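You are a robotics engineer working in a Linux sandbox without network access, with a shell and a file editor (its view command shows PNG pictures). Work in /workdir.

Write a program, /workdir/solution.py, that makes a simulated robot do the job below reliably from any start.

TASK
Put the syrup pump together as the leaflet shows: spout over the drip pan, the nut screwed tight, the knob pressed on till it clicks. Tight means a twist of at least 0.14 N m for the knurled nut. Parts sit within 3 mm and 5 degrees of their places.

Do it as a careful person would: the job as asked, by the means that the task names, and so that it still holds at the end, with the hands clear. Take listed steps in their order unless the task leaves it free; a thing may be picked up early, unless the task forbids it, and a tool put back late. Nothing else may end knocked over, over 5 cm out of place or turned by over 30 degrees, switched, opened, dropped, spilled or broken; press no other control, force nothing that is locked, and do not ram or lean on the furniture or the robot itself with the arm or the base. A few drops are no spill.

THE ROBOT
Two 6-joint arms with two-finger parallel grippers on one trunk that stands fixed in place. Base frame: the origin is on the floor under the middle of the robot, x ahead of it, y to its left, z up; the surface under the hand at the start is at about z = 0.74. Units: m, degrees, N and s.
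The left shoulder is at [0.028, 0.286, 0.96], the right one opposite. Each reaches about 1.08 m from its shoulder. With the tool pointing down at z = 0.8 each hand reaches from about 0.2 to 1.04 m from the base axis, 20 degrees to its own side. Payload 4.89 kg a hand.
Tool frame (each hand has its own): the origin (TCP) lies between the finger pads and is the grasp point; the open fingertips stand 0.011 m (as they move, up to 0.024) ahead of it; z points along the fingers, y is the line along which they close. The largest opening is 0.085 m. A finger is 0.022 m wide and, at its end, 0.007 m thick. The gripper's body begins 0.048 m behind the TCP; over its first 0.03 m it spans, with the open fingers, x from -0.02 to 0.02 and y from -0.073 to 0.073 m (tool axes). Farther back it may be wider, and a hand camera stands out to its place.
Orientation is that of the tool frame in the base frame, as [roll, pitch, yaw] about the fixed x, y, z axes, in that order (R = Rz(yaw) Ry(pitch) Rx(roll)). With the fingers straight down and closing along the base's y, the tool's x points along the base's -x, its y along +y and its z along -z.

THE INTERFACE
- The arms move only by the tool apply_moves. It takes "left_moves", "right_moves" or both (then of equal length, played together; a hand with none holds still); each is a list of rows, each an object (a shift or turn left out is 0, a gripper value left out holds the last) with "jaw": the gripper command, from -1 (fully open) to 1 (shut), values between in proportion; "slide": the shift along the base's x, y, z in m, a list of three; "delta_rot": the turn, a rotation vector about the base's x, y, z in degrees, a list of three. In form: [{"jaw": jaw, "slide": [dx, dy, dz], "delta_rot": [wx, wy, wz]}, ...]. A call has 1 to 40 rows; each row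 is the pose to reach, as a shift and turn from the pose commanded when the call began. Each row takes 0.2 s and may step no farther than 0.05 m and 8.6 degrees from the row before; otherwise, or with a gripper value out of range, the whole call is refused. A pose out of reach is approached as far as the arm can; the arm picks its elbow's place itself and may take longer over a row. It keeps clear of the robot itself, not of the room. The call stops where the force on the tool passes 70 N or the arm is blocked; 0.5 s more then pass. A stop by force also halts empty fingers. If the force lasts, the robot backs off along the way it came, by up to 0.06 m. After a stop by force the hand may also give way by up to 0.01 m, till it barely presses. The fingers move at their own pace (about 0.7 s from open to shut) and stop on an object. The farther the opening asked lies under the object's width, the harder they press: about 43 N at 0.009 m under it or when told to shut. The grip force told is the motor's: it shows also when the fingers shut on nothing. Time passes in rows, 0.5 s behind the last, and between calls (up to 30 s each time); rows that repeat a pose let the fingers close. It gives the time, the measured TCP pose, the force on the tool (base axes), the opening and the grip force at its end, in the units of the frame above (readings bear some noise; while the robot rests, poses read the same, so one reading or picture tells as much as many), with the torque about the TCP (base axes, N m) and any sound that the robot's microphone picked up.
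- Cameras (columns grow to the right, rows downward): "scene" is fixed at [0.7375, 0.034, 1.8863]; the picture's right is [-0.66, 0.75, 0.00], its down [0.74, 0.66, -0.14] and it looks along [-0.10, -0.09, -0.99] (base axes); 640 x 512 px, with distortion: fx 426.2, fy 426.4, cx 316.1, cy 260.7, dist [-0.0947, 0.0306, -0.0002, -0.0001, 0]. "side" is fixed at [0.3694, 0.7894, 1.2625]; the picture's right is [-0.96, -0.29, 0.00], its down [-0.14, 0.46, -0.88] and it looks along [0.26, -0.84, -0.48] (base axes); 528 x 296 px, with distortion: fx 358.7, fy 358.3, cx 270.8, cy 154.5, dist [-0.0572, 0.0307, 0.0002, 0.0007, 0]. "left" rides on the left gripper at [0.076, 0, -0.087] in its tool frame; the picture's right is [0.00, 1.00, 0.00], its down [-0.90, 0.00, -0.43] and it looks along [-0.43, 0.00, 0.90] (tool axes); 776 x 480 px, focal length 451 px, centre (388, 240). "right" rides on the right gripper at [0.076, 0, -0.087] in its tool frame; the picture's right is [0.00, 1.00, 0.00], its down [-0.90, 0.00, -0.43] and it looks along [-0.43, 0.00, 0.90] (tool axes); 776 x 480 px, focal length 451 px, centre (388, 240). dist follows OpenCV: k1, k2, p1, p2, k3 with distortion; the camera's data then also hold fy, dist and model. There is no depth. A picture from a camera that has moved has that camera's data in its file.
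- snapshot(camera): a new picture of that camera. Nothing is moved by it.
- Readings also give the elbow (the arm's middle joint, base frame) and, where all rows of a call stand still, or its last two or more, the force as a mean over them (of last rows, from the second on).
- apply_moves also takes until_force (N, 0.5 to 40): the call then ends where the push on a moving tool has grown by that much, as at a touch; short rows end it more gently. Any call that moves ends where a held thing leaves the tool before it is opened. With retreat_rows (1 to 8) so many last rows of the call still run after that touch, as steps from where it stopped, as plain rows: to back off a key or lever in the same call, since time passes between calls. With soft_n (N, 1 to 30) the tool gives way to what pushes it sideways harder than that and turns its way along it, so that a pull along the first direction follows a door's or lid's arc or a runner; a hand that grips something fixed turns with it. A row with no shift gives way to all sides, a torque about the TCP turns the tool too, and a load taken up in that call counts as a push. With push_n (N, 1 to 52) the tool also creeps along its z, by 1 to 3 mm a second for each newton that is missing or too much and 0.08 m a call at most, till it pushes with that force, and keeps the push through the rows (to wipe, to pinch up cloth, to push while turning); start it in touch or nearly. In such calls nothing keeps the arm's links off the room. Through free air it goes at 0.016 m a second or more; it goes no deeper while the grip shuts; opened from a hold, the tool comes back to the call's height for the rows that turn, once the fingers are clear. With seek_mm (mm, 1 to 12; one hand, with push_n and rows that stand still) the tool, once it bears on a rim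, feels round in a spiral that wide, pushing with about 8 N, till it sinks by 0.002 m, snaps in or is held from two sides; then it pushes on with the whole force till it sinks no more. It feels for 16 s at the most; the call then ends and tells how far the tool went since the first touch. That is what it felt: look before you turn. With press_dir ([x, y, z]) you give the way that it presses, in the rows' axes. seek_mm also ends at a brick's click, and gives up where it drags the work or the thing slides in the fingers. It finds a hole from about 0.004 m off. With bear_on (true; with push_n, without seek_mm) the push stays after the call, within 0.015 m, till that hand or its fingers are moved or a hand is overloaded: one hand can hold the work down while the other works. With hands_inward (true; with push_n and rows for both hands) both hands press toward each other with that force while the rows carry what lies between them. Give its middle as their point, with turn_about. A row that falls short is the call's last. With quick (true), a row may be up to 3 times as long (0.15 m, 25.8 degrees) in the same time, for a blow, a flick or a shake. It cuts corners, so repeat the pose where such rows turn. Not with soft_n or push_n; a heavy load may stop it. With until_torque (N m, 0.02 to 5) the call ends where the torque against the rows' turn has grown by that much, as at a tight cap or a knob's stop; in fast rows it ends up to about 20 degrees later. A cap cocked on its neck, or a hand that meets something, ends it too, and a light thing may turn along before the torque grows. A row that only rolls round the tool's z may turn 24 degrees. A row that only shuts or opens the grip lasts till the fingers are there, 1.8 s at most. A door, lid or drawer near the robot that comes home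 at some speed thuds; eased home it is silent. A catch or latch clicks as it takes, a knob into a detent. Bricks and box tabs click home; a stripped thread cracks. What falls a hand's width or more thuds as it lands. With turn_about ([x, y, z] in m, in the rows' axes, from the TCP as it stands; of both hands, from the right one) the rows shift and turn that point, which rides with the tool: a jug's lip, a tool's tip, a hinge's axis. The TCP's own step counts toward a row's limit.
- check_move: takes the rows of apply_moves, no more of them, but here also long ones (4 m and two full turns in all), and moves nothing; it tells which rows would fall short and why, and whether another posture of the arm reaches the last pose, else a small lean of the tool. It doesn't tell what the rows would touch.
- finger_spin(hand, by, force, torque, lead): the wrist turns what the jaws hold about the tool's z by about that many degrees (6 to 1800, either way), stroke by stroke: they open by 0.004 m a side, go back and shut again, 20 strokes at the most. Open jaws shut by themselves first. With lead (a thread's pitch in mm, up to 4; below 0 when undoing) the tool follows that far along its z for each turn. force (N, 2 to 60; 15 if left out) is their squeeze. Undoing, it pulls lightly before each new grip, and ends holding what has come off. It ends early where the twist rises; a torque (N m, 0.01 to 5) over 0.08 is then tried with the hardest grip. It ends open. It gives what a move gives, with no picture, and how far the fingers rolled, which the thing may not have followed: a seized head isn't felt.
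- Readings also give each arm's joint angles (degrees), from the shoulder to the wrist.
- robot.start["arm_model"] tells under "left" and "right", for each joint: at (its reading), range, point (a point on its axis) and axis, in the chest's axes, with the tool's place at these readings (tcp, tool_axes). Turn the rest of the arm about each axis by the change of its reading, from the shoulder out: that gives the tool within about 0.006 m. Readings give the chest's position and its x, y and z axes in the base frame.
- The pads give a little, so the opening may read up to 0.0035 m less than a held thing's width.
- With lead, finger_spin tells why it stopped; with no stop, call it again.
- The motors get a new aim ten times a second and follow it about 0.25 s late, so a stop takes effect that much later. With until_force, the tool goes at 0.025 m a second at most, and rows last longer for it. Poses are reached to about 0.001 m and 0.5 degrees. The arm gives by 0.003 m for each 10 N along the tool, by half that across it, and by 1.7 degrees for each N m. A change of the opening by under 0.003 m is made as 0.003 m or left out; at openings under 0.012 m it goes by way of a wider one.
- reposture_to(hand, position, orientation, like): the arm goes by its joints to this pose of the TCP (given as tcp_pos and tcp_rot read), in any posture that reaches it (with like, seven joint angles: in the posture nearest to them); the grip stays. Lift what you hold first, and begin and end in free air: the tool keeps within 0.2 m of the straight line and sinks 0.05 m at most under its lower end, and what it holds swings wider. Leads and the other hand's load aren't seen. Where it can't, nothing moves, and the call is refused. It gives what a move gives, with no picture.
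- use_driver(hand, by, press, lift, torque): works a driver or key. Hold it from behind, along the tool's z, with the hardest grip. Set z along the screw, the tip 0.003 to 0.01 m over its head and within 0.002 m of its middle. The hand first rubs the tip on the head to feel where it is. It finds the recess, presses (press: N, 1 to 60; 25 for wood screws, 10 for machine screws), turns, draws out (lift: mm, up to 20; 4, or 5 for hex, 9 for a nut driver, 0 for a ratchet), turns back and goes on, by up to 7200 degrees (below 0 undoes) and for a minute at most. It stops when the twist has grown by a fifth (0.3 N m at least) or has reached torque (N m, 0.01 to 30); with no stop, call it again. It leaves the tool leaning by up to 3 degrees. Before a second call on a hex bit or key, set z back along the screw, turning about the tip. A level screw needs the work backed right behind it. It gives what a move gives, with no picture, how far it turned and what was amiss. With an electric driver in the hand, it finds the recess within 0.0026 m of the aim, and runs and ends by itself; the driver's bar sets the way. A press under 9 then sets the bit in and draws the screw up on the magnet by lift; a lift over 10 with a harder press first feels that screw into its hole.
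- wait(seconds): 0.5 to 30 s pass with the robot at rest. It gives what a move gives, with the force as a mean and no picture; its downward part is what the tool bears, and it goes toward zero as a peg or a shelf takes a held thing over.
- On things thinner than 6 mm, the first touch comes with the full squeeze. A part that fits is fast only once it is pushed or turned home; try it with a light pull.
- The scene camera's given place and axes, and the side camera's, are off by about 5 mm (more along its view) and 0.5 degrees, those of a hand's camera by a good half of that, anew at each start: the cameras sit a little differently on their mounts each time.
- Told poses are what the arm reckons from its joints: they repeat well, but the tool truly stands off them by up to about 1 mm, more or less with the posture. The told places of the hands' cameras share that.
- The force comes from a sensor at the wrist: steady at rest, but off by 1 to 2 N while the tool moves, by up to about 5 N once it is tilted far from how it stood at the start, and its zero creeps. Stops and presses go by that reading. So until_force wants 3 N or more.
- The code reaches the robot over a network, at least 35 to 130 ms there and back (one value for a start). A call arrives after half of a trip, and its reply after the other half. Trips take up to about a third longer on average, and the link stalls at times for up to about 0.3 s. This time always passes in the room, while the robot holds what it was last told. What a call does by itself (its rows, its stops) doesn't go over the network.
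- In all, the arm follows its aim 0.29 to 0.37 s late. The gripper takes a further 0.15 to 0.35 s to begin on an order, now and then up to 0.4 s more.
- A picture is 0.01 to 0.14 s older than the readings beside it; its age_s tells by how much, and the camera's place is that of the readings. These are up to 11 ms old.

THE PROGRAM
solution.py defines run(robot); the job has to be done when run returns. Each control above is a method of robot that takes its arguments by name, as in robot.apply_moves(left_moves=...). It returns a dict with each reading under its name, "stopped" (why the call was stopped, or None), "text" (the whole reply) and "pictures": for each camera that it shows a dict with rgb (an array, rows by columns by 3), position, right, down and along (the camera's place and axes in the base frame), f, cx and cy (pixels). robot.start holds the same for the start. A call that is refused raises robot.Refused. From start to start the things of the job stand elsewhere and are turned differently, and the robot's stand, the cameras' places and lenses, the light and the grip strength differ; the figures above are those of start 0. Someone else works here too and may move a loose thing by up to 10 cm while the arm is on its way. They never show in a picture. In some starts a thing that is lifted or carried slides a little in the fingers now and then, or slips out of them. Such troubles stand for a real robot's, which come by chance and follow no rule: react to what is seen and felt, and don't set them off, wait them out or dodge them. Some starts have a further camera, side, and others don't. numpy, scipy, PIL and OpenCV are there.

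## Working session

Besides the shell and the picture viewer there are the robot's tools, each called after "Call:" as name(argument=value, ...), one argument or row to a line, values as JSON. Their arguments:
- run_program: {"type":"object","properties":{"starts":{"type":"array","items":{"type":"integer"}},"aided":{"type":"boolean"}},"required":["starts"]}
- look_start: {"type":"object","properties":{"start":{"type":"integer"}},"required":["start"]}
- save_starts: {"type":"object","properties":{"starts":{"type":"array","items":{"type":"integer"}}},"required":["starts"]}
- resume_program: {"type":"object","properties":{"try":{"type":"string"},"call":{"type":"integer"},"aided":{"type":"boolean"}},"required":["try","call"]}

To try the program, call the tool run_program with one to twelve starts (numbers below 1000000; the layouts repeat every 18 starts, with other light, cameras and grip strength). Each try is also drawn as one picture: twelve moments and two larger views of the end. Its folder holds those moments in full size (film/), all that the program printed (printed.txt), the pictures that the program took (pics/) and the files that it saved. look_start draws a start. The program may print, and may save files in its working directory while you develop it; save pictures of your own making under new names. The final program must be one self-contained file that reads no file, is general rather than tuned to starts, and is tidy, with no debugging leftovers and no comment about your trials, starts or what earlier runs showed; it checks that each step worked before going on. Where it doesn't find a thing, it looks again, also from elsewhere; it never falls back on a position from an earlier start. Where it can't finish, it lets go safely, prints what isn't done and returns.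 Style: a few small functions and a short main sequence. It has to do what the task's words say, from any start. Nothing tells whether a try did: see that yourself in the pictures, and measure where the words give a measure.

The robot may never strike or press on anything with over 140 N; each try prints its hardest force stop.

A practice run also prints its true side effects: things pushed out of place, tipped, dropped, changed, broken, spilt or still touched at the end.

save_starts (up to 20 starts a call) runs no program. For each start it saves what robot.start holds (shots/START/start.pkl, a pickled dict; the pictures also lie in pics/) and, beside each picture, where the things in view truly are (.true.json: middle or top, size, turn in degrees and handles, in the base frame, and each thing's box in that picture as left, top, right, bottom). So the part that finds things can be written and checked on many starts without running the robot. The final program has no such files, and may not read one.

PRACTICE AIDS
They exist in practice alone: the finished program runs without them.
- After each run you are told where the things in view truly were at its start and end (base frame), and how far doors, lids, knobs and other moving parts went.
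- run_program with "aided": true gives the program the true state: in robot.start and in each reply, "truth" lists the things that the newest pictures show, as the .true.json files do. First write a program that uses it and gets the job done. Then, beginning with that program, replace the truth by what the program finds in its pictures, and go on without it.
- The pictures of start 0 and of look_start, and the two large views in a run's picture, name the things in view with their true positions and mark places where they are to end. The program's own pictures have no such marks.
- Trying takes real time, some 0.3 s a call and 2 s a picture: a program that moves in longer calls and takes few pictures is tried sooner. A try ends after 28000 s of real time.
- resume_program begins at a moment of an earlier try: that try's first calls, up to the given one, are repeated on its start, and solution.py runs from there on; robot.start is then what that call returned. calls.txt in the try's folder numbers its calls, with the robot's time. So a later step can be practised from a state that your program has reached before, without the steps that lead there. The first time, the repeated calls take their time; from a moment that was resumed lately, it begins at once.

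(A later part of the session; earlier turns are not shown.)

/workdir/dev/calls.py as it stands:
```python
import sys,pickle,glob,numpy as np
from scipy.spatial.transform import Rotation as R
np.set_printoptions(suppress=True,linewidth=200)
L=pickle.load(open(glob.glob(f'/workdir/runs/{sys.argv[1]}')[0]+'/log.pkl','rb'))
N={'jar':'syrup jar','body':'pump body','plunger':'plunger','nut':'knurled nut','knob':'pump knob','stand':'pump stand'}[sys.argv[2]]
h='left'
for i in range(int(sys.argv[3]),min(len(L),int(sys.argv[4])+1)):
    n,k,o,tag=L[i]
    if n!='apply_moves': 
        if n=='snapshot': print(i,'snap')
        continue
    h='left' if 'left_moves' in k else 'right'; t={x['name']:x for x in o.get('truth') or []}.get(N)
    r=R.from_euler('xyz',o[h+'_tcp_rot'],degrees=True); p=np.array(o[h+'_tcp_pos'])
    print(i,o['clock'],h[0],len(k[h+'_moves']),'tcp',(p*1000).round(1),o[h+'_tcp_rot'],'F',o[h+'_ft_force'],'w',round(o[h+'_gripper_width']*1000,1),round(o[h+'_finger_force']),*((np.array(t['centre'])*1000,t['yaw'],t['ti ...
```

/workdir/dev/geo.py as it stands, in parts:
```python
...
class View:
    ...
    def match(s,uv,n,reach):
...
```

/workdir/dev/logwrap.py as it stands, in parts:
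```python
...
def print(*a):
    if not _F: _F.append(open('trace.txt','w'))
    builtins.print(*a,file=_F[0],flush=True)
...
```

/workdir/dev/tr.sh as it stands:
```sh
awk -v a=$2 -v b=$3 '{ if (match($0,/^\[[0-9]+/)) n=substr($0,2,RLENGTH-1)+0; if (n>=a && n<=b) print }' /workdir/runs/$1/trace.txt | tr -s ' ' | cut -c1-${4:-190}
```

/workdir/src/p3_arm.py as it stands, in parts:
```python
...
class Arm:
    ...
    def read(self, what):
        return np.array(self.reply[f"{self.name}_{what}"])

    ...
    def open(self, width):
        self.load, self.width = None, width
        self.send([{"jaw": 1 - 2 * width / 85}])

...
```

```bash
cd /workdir; sh dev/tr.sh 033_start144 569 735 | cut -c1-150; echo; sh dev/tr.sh 033_start146 175 290 | cut -c1-150; echo;  sh dev/tr.sh 033_start147 238 262 | cut -c1-150; sh dev/tr.sh 033_start147 305 345 | cut -c1-150; echo; sh dev/tr.sh 033_start149 264 440 | grep -v -E "stand|sight|HEARD|leaflet" | cut -c1-150
```

```text
[569 insert knob] HEARD: thud
[569 1267s] PLAN DROPPED knob [ 631. -77. 1030.]
Looking whether it fell into its seat: the knob left the fingers
[577 1276s] inspect -2.0 sh 0.14 moved 5.1mm 0.1d knob [641.4 -20.8 970.8] yaw 89.7 tilt 0.1 ERR [ 34.4 135.2 116.8] yaw -56.0 tilt 0
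[577 1276s] inspect ('knob',) -> inf
[600 1344s] locate 2.2 sh 0.60 moved 0.4mm 0.4d knob [ 667.5 -173.1 777.3] yaw 121.3 tilt 65.5 ERR [ 60.5 -17.1 -76.7] yaw -56.0 tilt 0
[600 1344s] locate 7.4 sh 0.69 moved 3.4mm 0.2d knob [538.2 -25.8 801.9] yaw 32.6 tilt 118.8 ERR [-68.8 130.2 -52.1] yaw -56.0 tilt 0
[600 1344s] locate 8.3 sh 0.61 moved 2.5mm 0.2d stand [ 627.3 -212.5 787.9] yaw -68.5 tilt 0.3 ERR [-0.7 -1.5 -2.1] yaw -69.0 tilt 0
[600 1344s] PLAN knob seat 13.1 left 39 [-8. -4. 22.] lean 60 60
[606 1381s] sight 3.3 sh 0.61 moved 0.8mm 0.0d plunger [639.9 -20. 896.6] yaw 89.7 tilt 0.8 ERR [-0.1 0. -1.4] yaw 70.0 tilt 1
Trying again: the knob has been moved
[668 1603s] locate 1.2 sh 0.33 moved 1.6mm 0.0d knob [539.8 -25.8 801.9] yaw 32.6 tilt 118.7 ERR [-67.2 130.2 -52.1] yaw -56.0 tilt 0
[668 1603s] locate 2.8 sh 0.58 moved 0.1mm 0.3d knob [ 621.5 -153.2 844.5] yaw -0.0 tilt 2.7 ERR [14.5 2.8 -9.5] yaw -56.0 tilt 0
[668 1603s] locate 5.3 sh 0.58 moved 0.4mm 0.9d knob [550.2 -21.7 800.2] yaw 77.0 tilt 76.5 ERR [-56.8 134.3 -53.8] yaw -56.0 tilt 0
[668 1603s] locate 1.4 sh 0.41 moved 0.8mm 1.7d knob [ 645.3 -253.7 756. ] yaw -42.0 tilt 56.4 ERR [ 38.3 -97.7 -98. ] yaw -56.0 tilt 0
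[668 1603s] locate 1.1 sh 0.44 moved 0.2mm 0.3d knob [ 651.2 -227.9 814.2] yaw -60.8 tilt 48.2 ERR [ 44.2 -71.9 -39.8] yaw -56.0 tilt 0
[668 1603s] locate 5.8 sh 0.63 moved 0.9mm 0.0d stand [ 627.4 -211.6 787.6] yaw -68.5 tilt 0.3 ERR [-0.6 -0.6 -2.4] yaw -69.0 tilt 0
[668 1603s] PLAN SHOVE knob
Trying again: no hand gets at the knob
[730 1867s] locate 0.9 sh 0.45 moved 0.8mm 0.4d knob [ 674.7 -176.4 771.3] yaw -100.1 tilt 60.3 ERR [ 67.7 -20.4 -82.7] yaw -56.0 tilt 0
[730 1867s] locate 5.0 sh 0.58 moved 1.1mm 0.2d knob [550.1 -42. 802.2] yaw 120.0 tilt 75.8 ERR [-56.9 114. -51.8] yaw -56.0 tilt 0
[730 1867s] locate 1.1 sh 0.39 moved 0.8mm 0.2d knob [ 647.6 -253.9 757.5] yaw -80.8 tilt 57.9 ERR [ 40.6 -97.9 -96.5] yaw -56.0 tilt 0
[730 1867s] locate 0.9 sh 0.40 moved 0.1mm 0.2d knob [ 626.9 -236.8 814.2] yaw -60.8 tilt 48.7 ERR [ 19.9 -80.8 -39.8] yaw -56.0 tilt 0
[730 1867s] locate 2.8 sh 0.51 moved 0.4mm 0.6d knob [548.8 -3.3 757.2] yaw 115.8 tilt 116.7 ERR [-58.2 152.7 -96.8] yaw -56.0 tilt 0
[730 1867s] locate 9.0 sh 0.61 moved 1.3mm 0.4d stand [ 628.3 -212.3 788.4] yaw -68.2 tilt 0.4 ERR [ 0.3 -1.3 -1.6] yaw -69.0 tilt 0
[730 1867s] PLAN SHOVE knob
Trying again: no hand gets at the knob
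ABORT
calls 754 pictures 170 clock 1944.7 cpu 1857

[175 insert body] HEARD: thud
[175 435s] PLAN DROPPED body [ 857. 8. 1004.]
Looking whether it fell into its seat: the body left the fingers
[185 454s] inspect 2.1 sh 0.38 moved 2.5mm 0.1d body [ 741.2 -119.5 850.3] yaw 89.8 tilt 0.1 ERR [-234.8 -40.5 33.3] yaw -138.0 tilt 78
[185 454s] inspect ('body',) -> inf
[233 696s] locate 0.7 sh 0.35 moved 2.9mm 2.9d body [ 654. -817.1 826.9] yaw -77.2 tilt 132.8 ERR [-322. -738.1 9.9] yaw -138.0 tilt 78
[233 696s] locate 2.2 sh 0.34 moved 1.0mm 0.6d body [ 326.7 -624. 805.5] yaw 112.1 tilt 64.7 ERR [-649.3 -545. -11.5] yaw -138.0 tilt 78
[233 696s] locate 6.2 sh 0.64 moved 0.2mm 0.3d body [975.6 -81. 815.8] yaw 41.4 tilt 77.4 ERR [-0.4 -2. -1.2] yaw -138.0 tilt 78
[233 696s] locate 2.6 sh 0.35 moved 0.5mm 0.9d body [ 708.9 -203.8 849.2] yaw 6.6 tilt 163.6 ERR [-267.1 -124.8 32.2] yaw -138.0 tilt 78
[233 696s] locate 1.5 sh 0.37 moved 3.4mm 3.1d body [360.5 168.1 803.7] yaw 50.1 tilt 117.7 ERR [-615.5 247.1 -13.3] yaw -138.0 tilt 78
[233 696s] locate 1.9 sh 0.44 moved 0.6mm 1.1d body [ 668.2 -304. 841.8] yaw 87.4 tilt 68.4 ERR [-307.8 -225. 24.8] yaw -138.0 tilt 78
[233 696s] locate 2.0 sh 0.76 moved 24.5mm 4.2d leaflet [1105.8 -196.1 872.9] yaw 78.7 tilt 0.2
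[233 696s] PLAN SHOVE body
[278 locate body] SHORT left hand out of reach, approached as far as the arm can: row 3 (row 3: the arm would meet the robot's body; short by 0.018 m 
Trying again: the body is nowhere to be seen
ABORT
calls 291 pictures 75 clock 982.6 cpu 1815

[238 insert plunger] HEARD: thud
[238 565s] PLAN DROPPED plunger [ 836. -89. 1008.]
Looking whether it fell into its seat: the plunger left the fingers
[246 575s] inspect 2.3 sh 0.43 moved 1.3mm 2.6d plunger [837.4 -73.8 958.8] yaw 89.7 tilt 2.6 ERR [100.4 118.2 200.8] yaw -66.0 tilt 90
[246 575s] inspect ('plunger',) -> inf
[255 600s] locate 6.6 sh 0.56 moved 1.4mm 1.0d plunger [ 740.4 -192.2 751.5] yaw 20.4 tilt 91.6 ERR [ 3.4 -0.2 -6.5] yaw -66.0 tilt 90
[255 600s] locate 10.7 sh 0.66 moved 1.7mm 0.4d stand [ 744.5 -233.8 789.3] yaw -70.5 tilt 0.2 ERR [-0.5 -1.8 -0.7] yaw -70.0 tilt 0
[255 600s] PLAN SHOVE plunger
Trying again: no hand gets at the plunger
[311 897s] locate 7.6 sh 0.62 moved 1.3mm 0.5d plunger [ 738.9 -193.4 754.5] yaw -156.6 tilt 89.5 ERR [ 1.9 -1.4 -3.5] yaw -66.0 tilt 90
[311 897s] locate 11.3 sh 0.68 moved 0.2mm 0.1d stand [ 744.5 -233.6 789.5] yaw -70.7 tilt 0.6 ERR [-0.5 -1.6 -0.5] yaw -70.0 tilt 0
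[311 897s] PLAN SHOVE plunger
[328 970s] locate 10.3 sh 0.72 moved 0.1mm 0.2d plunger [ 601.4 -246.2 750.2] yaw -160.9 tilt 88.3 ERR [ 0.4 -2.2 0.2] yaw -71.0 tilt 90
[328 970s] locate 9.5 sh 0.65 moved 1.8mm 0.2d stand [ 745.5 -235. 789.1] yaw -70.5 tilt 0.6 ERR [ 0.5 -3. -0.9] yaw -70.0 tilt 0
[328 970s] PLAN plunger seat 6.5 left 12 [ -7. 0. 104.] lean 43 45
[336 994s] sight -0.9 sh 0.00 moved 0.0mm 0.0d body [788.8 -69.6 841. ] yaw 88.1 tilt 0.1 ERR [ 0.8 0.4 -0. ] yaw -91.0 tilt 0
[345 1014s] pre 7.7 sh 0.70 moved 1.0mm 0.6d plunger [ 602. -245.1 750.2] yaw -161.4 tilt 88.4 ERR [ 1. -0.1 -48.8] yaw -70.0 tilt 90

[264 658s] PLAN DROPPED plunger [ 868. -184. 1006.]
Looking whether it fell into its seat: the plunger left the fingers
[272 668s] inspect 0.2 sh 0.31 moved 1.9mm 0.8d plunger [789.9 -20.7 907.6] yaw 89.8 tilt 0.8 ERR [-144.1 282.3 157.6] yaw 34.0 tilt 90
[272 668s] inspect ('plunger',) -> inf
[281 694s] locate 8.9 sh 0.68 moved 0.7mm 0.2d plunger [ 933.7 -303.5 748.6] yaw -58.5 tilt 86.5 ERR [-0.3 -0.5 -1.4] yaw 34.0 tilt 90
[281 694s] PLAN plunger seat 9.9 right 12 [ -9. -2. 100.] lean 19 75
[295 ] STOPPED: stopped in row 1 (right hand): the held thing left the tool; the commanded pose is now the measured one
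Trying again: the fingers missed the plunger
[306 743s] locate 5.7 sh 0.65 moved 1.3mm 0.0d plunger [ 932.7 -302.6 748.6] yaw -58.5 tilt 86.6 ERR [-10.3 -5.6 -1.4] yaw 30.0 tilt 90
[306 743s] locate 8.8 sh 0.68 moved 1.0mm 0.6d plunger [ 943.5 -297. 748. ] yaw -61.6 tilt 85.6 ERR [ 0.5 -0. -2. ] yaw 30.0 tilt 90
[306 743s] PLAN plunger seat 9.9 right 12 [ -9. -2. 100.] lean 18 75
[321 ] STOPPED: stopped in row 6 (right hand): the held thing left the tool; the commanded pose is now the measured one
Trying again: the plunger left the fingers
[331 793s] locate 5.5 sh 0.65 moved 1.7mm 0.2d plunger [ 942.1 -296.3 748. ] yaw -61.4 tilt 85.6 ERR [-18.9 -10.3 -2. ] yaw -146.0 tilt 90
[331 793s] locate 8.6 sh 0.69 moved 0.3mm 0.1d plunger [ 959.4 -286.1 750.6] yaw -57.7 tilt 87.1 ERR [-1.6 -0.1 0.6] yaw -146.0 tilt 90
[331 793s] PLAN plunger seat 9.9 right 12 [ -9. -2. 100.] lean 19 75
Trying again: the fingers missed the plunger
[356 842s] locate 6.0 sh 0.65 moved 0.2mm 0.1d plunger [ 959.1 -286. 750.5] yaw -57.8 tilt 87.1 ERR [-5.9 -2. 0.5] yaw -143.0 tilt 90
[356 842s] locate 8.2 sh 0.67 moved 0.1mm 0.1d plunger [ 963.2 -283.6 750.2] yaw -52.3 tilt 87.1 ERR [-1.8 0.4 0.2] yaw -143.0 tilt 90
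[356 842s] PLAN plunger seat 10.2 right 12 [ -9. -2. 100.] lean 19 75
[371 ] STOPPED: stopped in row 3 (right hand): the held thing left the tool; the commanded pose is now the measured one
Trying again: the plunger left the fingers
[381 893s] locate 5.9 sh 0.65 moved 0.4mm 0.1d plunger [ 962.9 -283.4 750.2] yaw -52.2 tilt 87.1 ERR [-21.1 -14.4 0.2] yaw 35.0 tilt 90
[381 893s] locate 9.6 sh 0.71 moved 0.3mm 0.2d plunger [ 983.5 -269.6 750.5] yaw -58.6 tilt 89.6 ERR [-0.5 -0.6 0.5] yaw 35.0 tilt 90
[381 893s] PLAN plunger ASIDE 11.3 right 12 [-10. -3. 97.] lean 15 15
Trying again: the fingers missed the plunger
[399 948s] locate 4.8 sh 0.64 moved 1.4mm 0.4d plunger [ 982.2 -268.9 750.4] yaw -59.0 tilt 89.7 ERR [-7.8 -4.9 0.4] yaw 34.0 tilt 90
[399 948s] locate 9.8 sh 0.70 moved 0.1mm 0.1d plunger [ 989.9 -264.4 749.8] yaw -74.6 tilt 89.9 ERR [-0.1 -0.4 -0.2] yaw 34.0 tilt 90
[399 948s] PLAN plunger ASIDE 11.5 right 12 [-10. -3. 97.] lean 15 15
Trying again: the fingers missed the plunger
[417 1004s] locate 4.9 sh 0.64 moved 1.6mm 0.8d plunger [ 988.1 -263.7 749.8] yaw -72.6 tilt 89.9 ERR [-7.9 -5.7 -0.2] yaw -148.0 tilt 90
[417 1004s] locate 9.4 sh 0.68 moved 0.2mm 0.1d plunger [ 996.4 -259. 749.8] yaw -57.5 tilt 89.5 ERR [ 0.4 -1. -0.2] yaw -148.0 tilt 90
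[417 1004s] PLAN plunger ASIDE 11.6 right 12 [-10. -3. 97.] lean 15 15
[425 1043s] pre 4.9 sh 0.64 moved 1.9mm 0.2d plunger [ 994.7 -258. 749.7] yaw -57.8 tilt 89.5 ERR [ -0.3 1. -50.3] yaw -147.0 tilt 91
[427 1044s] load 1.4 sh 0.33 moved 18.7mm 8.2d plunger [ 998.3 -259.1 789.7] yaw -58.1 tilt 81.6 ERR [ 3.3 -0.1 -9.3] yaw -147.0 tilt 91
Trying again: the plunger left the fingers
```

```bash
cd /workdir; cat > dev/t_bite.py <<'E'
import glob,re,collections,sys
o=collections.defaultdict(list)
for f in sorted(sum([glob.glob(f'/workdir/runs/{r}/trace.txt') for r in sys.argv[1:]],[])):
    T=re.split(r'PLAN (?=\w+ (?:seat|ASIDE))',open(f).read())[1:]
    for t in T:
        m=re.match(r'(\w+) (\w+) \S+ \w+ (\d+) \[(.*?)\] lean (\d+) (\d+)',t)
        if not m: continue
        p=list(map(float,m[4].split())); t=t.split('] locate')[0].split('  locate')[0]
        r='i' if 'DROPPED' in t else 'M' if 'missed the' in t and 'lower' not in t else 'S' if 'left the fingers' in t or 'left the tool' in t else 'v' if 'been moved' in t else '.'
        if r in 'iv': continue
        rad=round((p[0]**2+(p[1]+20*(m[1]=='body'))**2)**.5/2.5)*2.5
        o[(m[1],m[3],rad if m[1]!='jar' else 0,round(p[2]/5)*5 if m[1] in('nut','knob') else '', 'lean' if int(m[5])>12 else 'up')].append(r)
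for k in sorted(o): print(*k,''.join(sorted(o[k])))
E
python3 dev/t_bite.py '02[4-8]_*' '03*'; python3 dev/calls.py 033_start149 plunger 292 296;  python3 dev/calls.py 033_start149 plunger 318 322; python3 dev/calls.py 033_start149 plunger 386 390;  python3 dev/calls.py 033_start149 plunger 422 429
```

```text
body 27 0.0  lean ...........................................................................................SSSSSSSSSSSSSSSS
body 27 0.0  up ..
body 27 5.0  lean .
body 27 7.5  lean .
body 27 10.0  lean SS
jar 3 0  lean ...................MMMMMMMMMMMMMMMS
jar 56 0  lean ....
jar 56 0  up .........................................................................MMSSSSSS
knob 39 0.0 20 lean ..............SS
knob 39 0.0 20 up ...............................................SSS
knob 39 2.5 25 lean .
knob 39 5.0 10 lean .
knob 39 5.0 20 lean S
knob 39 7.5 10 lean ..........
knob 39 7.5 25 lean ....S
knob 39 10.0 15 lean M
nut 37 0.0 5 lean .........SS
nut 37 0.0 5 up .
nut 37 0.0 15 lean ...
nut 37 0.0 15 up ........................................................MMMMSSSSSSSSSSSSSSSSSSS
nut 37 0.0 20 lean .
nut 37 0.0 20 up ......
nut 37 2.5 0 lean ...........SSS
nut 37 2.5 20 lean ...S
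nut 37 5.0 20 lean .
nut 37 7.5 -5 lean .S
plunger 12 0.0  lean ......
plunger 12 0.0  up .................................................SSSSSS
plunger 12 2.5  lean .
plunger 12 5.0  lean ...
plunger 12 7.5  lean ...........SSSSS
plunger 12 10.0  lean .............MMMMSSSSSSS
plunger 19 5.0  up .SS
plunger 19 10.0  lean .
292 snap
293 719.3 r 1 tcp [ 946.9 -358.5  821.4] [165.3, -11.1, 126.8] F [-0.4, -0.2, -0.2] w 24.0 0 [ 934. -303.  750.] 34.0 90 in [37.  2. 83.]  
294 722.6 r 13 tcp [ 951.1 -343.1  773.2] [164.8, -11.2, 126.6] F [-0.1, -0.4, 0.0] w 24.0 0 [ 934. -303.  750.] 34.0 90 in [37.  2. 33.]  
295 723.9 r 1 tcp [ 951.3 -343.1  775.7] [164.4, -10.8, 126.6] F [-0.3, -0.7, -0.3] w 0.0 30 [ 937. -301.  749.] 34.0 94 in [37.  4. 37.] STOP 
296 725.2 r 1 tcp [ 951.3 -343.2  775.2] [164.4, -10.8, 126.6] F [0.0, -0.3, -0.8] w 24.0 0 [ 943. -297.  750.] 30.0 90 in [37. 11. 37.]  
318 767.5 r 1 tcp [ 950.4 -352.3  821.2] [164.3, -10.1, 121.9] F [-0.5, -0.6, -0.6] w 24.0 0 [ 943. -297.  750.] 30.0 90 in [38.  1. 82.]  
319 770.8 r 13 tcp [ 957.  -337.4  774.1] [164.9, -10.0, 122.3] F [-0.2, 0.0, -1.1] w 24.0 0 [ 943. -297.  750.] 30.0 90 in [37.  1. 32.]  
320 772.0 r 1 tcp [ 957.  -337.5  774.1] [164.9, -10.0, 122.3] F [-0.2, -0.3, -0.7] w 10.8 37 [ 943. -297.  750.] 31.0 90 in [37.  1. 32.]  
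321 773.6 r 11 tcp [ 957.2 -337.4  797.6] [164.8, -10.0, 122.3] F [-0.6, -0.5, -1.4] w 0.0 29 [ 958. -288.  750.] -146.0 90 in [32. 12. 59.] STOP 
322 775.0 r 1 tcp [ 957.2 -337.4  797.6] [164.9, -10.0, 122.3] F [-0.4, -0.6, -1.4] w 24.0 0 [ 961. -286.  750.] -146.0 90 in [33. 16. 60.]  
386 922.0 r 1 tcp [ 988.8 -311.8  822.2] [165.1, 0.5, 125.1] F [0.0, 0.2, -1.0] w 24.0 0 [ 984. -269.  750.] 35.0 90 in [38.  2. 75.]  
387 925.3 r 13 tcp [ 999.9 -304.4  774.1] [164.9, 0.2, 124.7] F [0.4, 0.2, -0.9] w 24.0 0 [ 984. -269.  750.] 35.0 90 in [38.  1. 25.]  
388 927.0 r 1 tcp [ 999.9 -304.7  775.4] [164.9, 0.1, 124.7] F [-0.5, 0.2, 1.8] w 0.0 27 [ 984. -269.  749.] 39.0 93 in [38.  0. 27.]  
389 928.3 r 1 tcp [ 999.9 -304.4  773.6] [164.9, 0.1, 124.7] F [-0.3, 0.2, -1.2] w 24.0 0 [ 990. -264.  750.] 34.0 90 in [39.  8. 27.]  
390 930.0 r 5 tcp [ 986.5 -313.4  831.8] [164.9, 0.1, 124.7] F [0.2, 0.4, -1.7] w 24.0 0 [ 990. -264.  750.] 34.0 90 in [39.  9. 87.]  
422 1035.7 r 1 tcp [ 999.2 -301.3  822.1] [165.3, 0.2, 121.8] F [0.4, 0.1, -1.0] w 24.0 0 [ 996. -258.  750.] -148.0 90 in [39.  1. 75.]  
423 1039.0 r 13 tcp [1010.6 -295.3  772.8] [164.9, 0.5, 122.3] F [-0.2, 0.2, -0.6] w 24.0 0 [ 996. -258.  750.] -148.0 90 in [40.  1. 24.]  
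424 1040.5 r 1 tcp [1010.7 -294.2  772.9] [164.9, 0.4, 122.3] F [0.0, 0.2, -0.4] w 10.3 37 [ 996. -259.  750.] -147.0 91 in [38.  0. 24.]  
425 1043.4 r 11 tcp [1010.3 -294.5  823.1] [164.9, 0.5, 122.3] F [0.0, 0.0, -2.1] w 10.3 37 [ 995. -259.  800.] -147.0 91 in [38. -0. 24.]  
427 snap
428 1050.4 r 20 tcp [ 768.3 -218.1  903.7] [-174.4, -3.6, -115.6] F [0.6, 0.1, -0.7] w 10.3 36 [ 754. -256.  882.] -27.0 95 in [39. -1. 24.]  
429 1054.1 r 15 tcp [ 518.  -233.4  876.7] [164.5, -8.0, -27.9] F [0.3, 0.2, -0.5] w 10.3 37 [ 552. -258.  859.] 56.0 99 in [39. -1. 24.]  
```

```bash
cd /workdir; cat dev/t_shove.py; grep -l "missed the nut" runs/0*/trace.txt; grep -B4 -A2 "missed the nut" runs/033_start142/trace.txt | cut -c1-150
```

```text
"""drops without a pick: does shoving help?"""
src=open('/workdir/dev/t_pick.py').read(); exec(src[:src.index('def job')])
def pick(n,T,th): return any(slant(T@g)<np.inf and any(arm.strain(swept(T@g,.05),th,w+SPARE)<np.inf for arm in b.arms) for c,w,g in cheapest(grips(n)))
def job(a):
    n,k=a; T,th,tilt=scene(n,k)
    if pick(n,T,th): return None
    im=np.zeros((300,300,3),np.uint8); c=put(T,SHAPES[n].middle); px=lambda q:(int(150-(q[1]-c[1])*800),int(150-(q[0]-c[0])*800))
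    for m,p in {**th,n:T}.items():
        for q in put(p,SHAPES[m].edges[:,:3]): cv2.circle(im,px(q),1,(255,80,80) if m==n else (int(80+min(175,(q[2]-.74)*1200)),)*3,-1)
    ok=0; t=time.time()
    for j in (1,2):
        try: arm,s,e=plan_shove(b.arms,n,{**th,n:T})
        except Mishap: break
        cv2.arrowedLine(im,px(put(s,Z*.024)),px(put(e,Z*.024)),(0,255,0),1); cv2.line(im,px(put(s,np.array([0,-.013,.024]))),px(put(s,np.array([0,.013,.024]))),(255,255,0),2); cv2.line(im,px(put(s,Z*.024)),px(put(s,-Z*.1)),(0,255,255),1)
        T=frame((e-s)[:3,3])@T
        if pick(n,T,th): ok=j; break
    print(n,k,ok,round(time.time()-t),'s',flush=True)
    return label(im,f'{k} t{tilt} x{c[0]:.2f} ok{ok}')
exec(os.environ.get("MOD",""))
ims=[]
for n in sys.argv[1].split(','):
    grips(n); ims+=[x for x in Pool(2).map(job,[(n,k) for k in range(int(sys.argv[2]))],1) if x is not None]
grid(ims,6,'pics/a.png')
runs/025_start70/trace.txt
runs/028_start78/trace.txt
runs/028_start86/trace.txt
runs/033_start142/trace.txt
[441 969s] inspect ('plunger',) -> -0.6
[451 994s]   locate 7.6 sh 0.72 moved 0.2mm 0.0d nut [715.1 351.4 748.6] yaw -0.0 tilt 0.0 ERR [ 1.1 -0.6 -0.4] yaw -52.0 tilt 0
[451 994s] PLAN nut seat 1.5 left 37 [ 0.  0. 14.] lean 0 0
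[457 1008s]   sight 6.4 sh 0.66 moved 1.5mm 0.0d plunger [739.2 -19.2 897.4] yaw 90.0 tilt 0.1 ERR [ 0.2 -0.2 -0.6] yaw 75.0 tilt 0
Trying again: the fingers missed the nut
[474 1039s]   locate 5.6 sh 0.74 moved 0.3mm 0.0d nut [714.9 351.2 748.6] yaw -0.0 tilt 0.1 ERR [47.9 17.2 -0.4] yaw -56.0 tilt 0
[474 1039s]   locate 6.1 sh 0.68 moved 0.1mm 0.4d nut [667.2 334.2 749.2] yaw 90.0 tilt 4.0 ERR [0.2 0.2 0.2] yaw -56.0 tilt 0
```

```bash
cd /workdir; cat dev/t_pick.py
```

```text
"""random dropped poses: is there any pick? draws the ones without"""
exec(open('/workdir/dev/lib.py').read())
class R: pass
FALLS={'jar':[(0,0),(90,0),(90,90),(180,0)],'body':[(79,0),(79,180)],'plunger':[(90,0)],'nut':[(0,0),(180,0),(90,0)],'knob':[(0,0),(58,0),(180,0)]}
I=[int(f[6:-4]) for f in sorted(glob.glob('dev/th*.pkl'))][:13]
r=R(); r.start=pickle.load(open(f'shots/0/start.pkl','rb')); b=Bench(r)
def scene(n,k):
    rng=np.random.default_rng(k); i=I[k%len(I)]; b.things=pickle.load(open(f'dev/th{i}.pkl','rb')); b.fitted=['housing']
    for m in STEPS:
        if m==n: break
        b.things[m]=b.seat(m); b.fitted.append(m)
    p0,p1=under(n,b.things[n]),under(n,b.seat(n)); tilt,spin=FALLS[n][k%len(FALLS[n])]
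    b.things={m:b.things[m] for m in ['leaflet','stand']+b.fitted}
    while 1:
        spot=p0+(p1-p0)*rng.uniform(0,1)+np.r_[rng.normal(size=2)*.06,0]
        T=resting(SHAPES[n],turns([rng.uniform(0,360)],[tilt],[spin])[0],spot)
        if gap(put(T,SHAPES[n].skin),b.things)<0: T=raised(T,.0098)
        if min(gap(put(raised(T,h),SHAPES[n].skin),b.things) for h in np.arange(0,.3,.01))>0: return T,dict(b.things),tilt
def job(a):
    n,k=a; T,th,tilt=scene(n,k)
    for c,w,g in cheapest(grips(n)):
        if slant(T@g)<np.inf and any(arm.strain(swept(T@g,.05),th,w+SPARE)<np.inf for arm in b.arms): return None
    im=np.zeros((300,300,3),np.uint8); c=put(T,SHAPES[n].middle)
    for m,p in {**th,n:T}.items():
        for q in put(p,SHAPES[m].edges[:,:3]): cv2.circle(im,(int(150-(q[1]-c[1])*900),int(150-(q[0]-c[0])*900)),1,(255,80,80) if m==n else (int(80+min(175,(q[2]-.74)*1200)),)*3,-1)
    return label(im,f'{k} t{tilt} x{c[0]:.2f}')
exec(os.environ.get('MOD',''))
ims=[]
for n in sys.argv[1].split(','):
    grips(n); r=[x for x in Pool(2).map(job,[(n,k) for k in range(int(sys.argv[2]))],1) if x is not None]; print(n,len(grips(n)),'fails',len(r),flush=True); ims+=r
grid(ims,7,'pics/a.png')
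```

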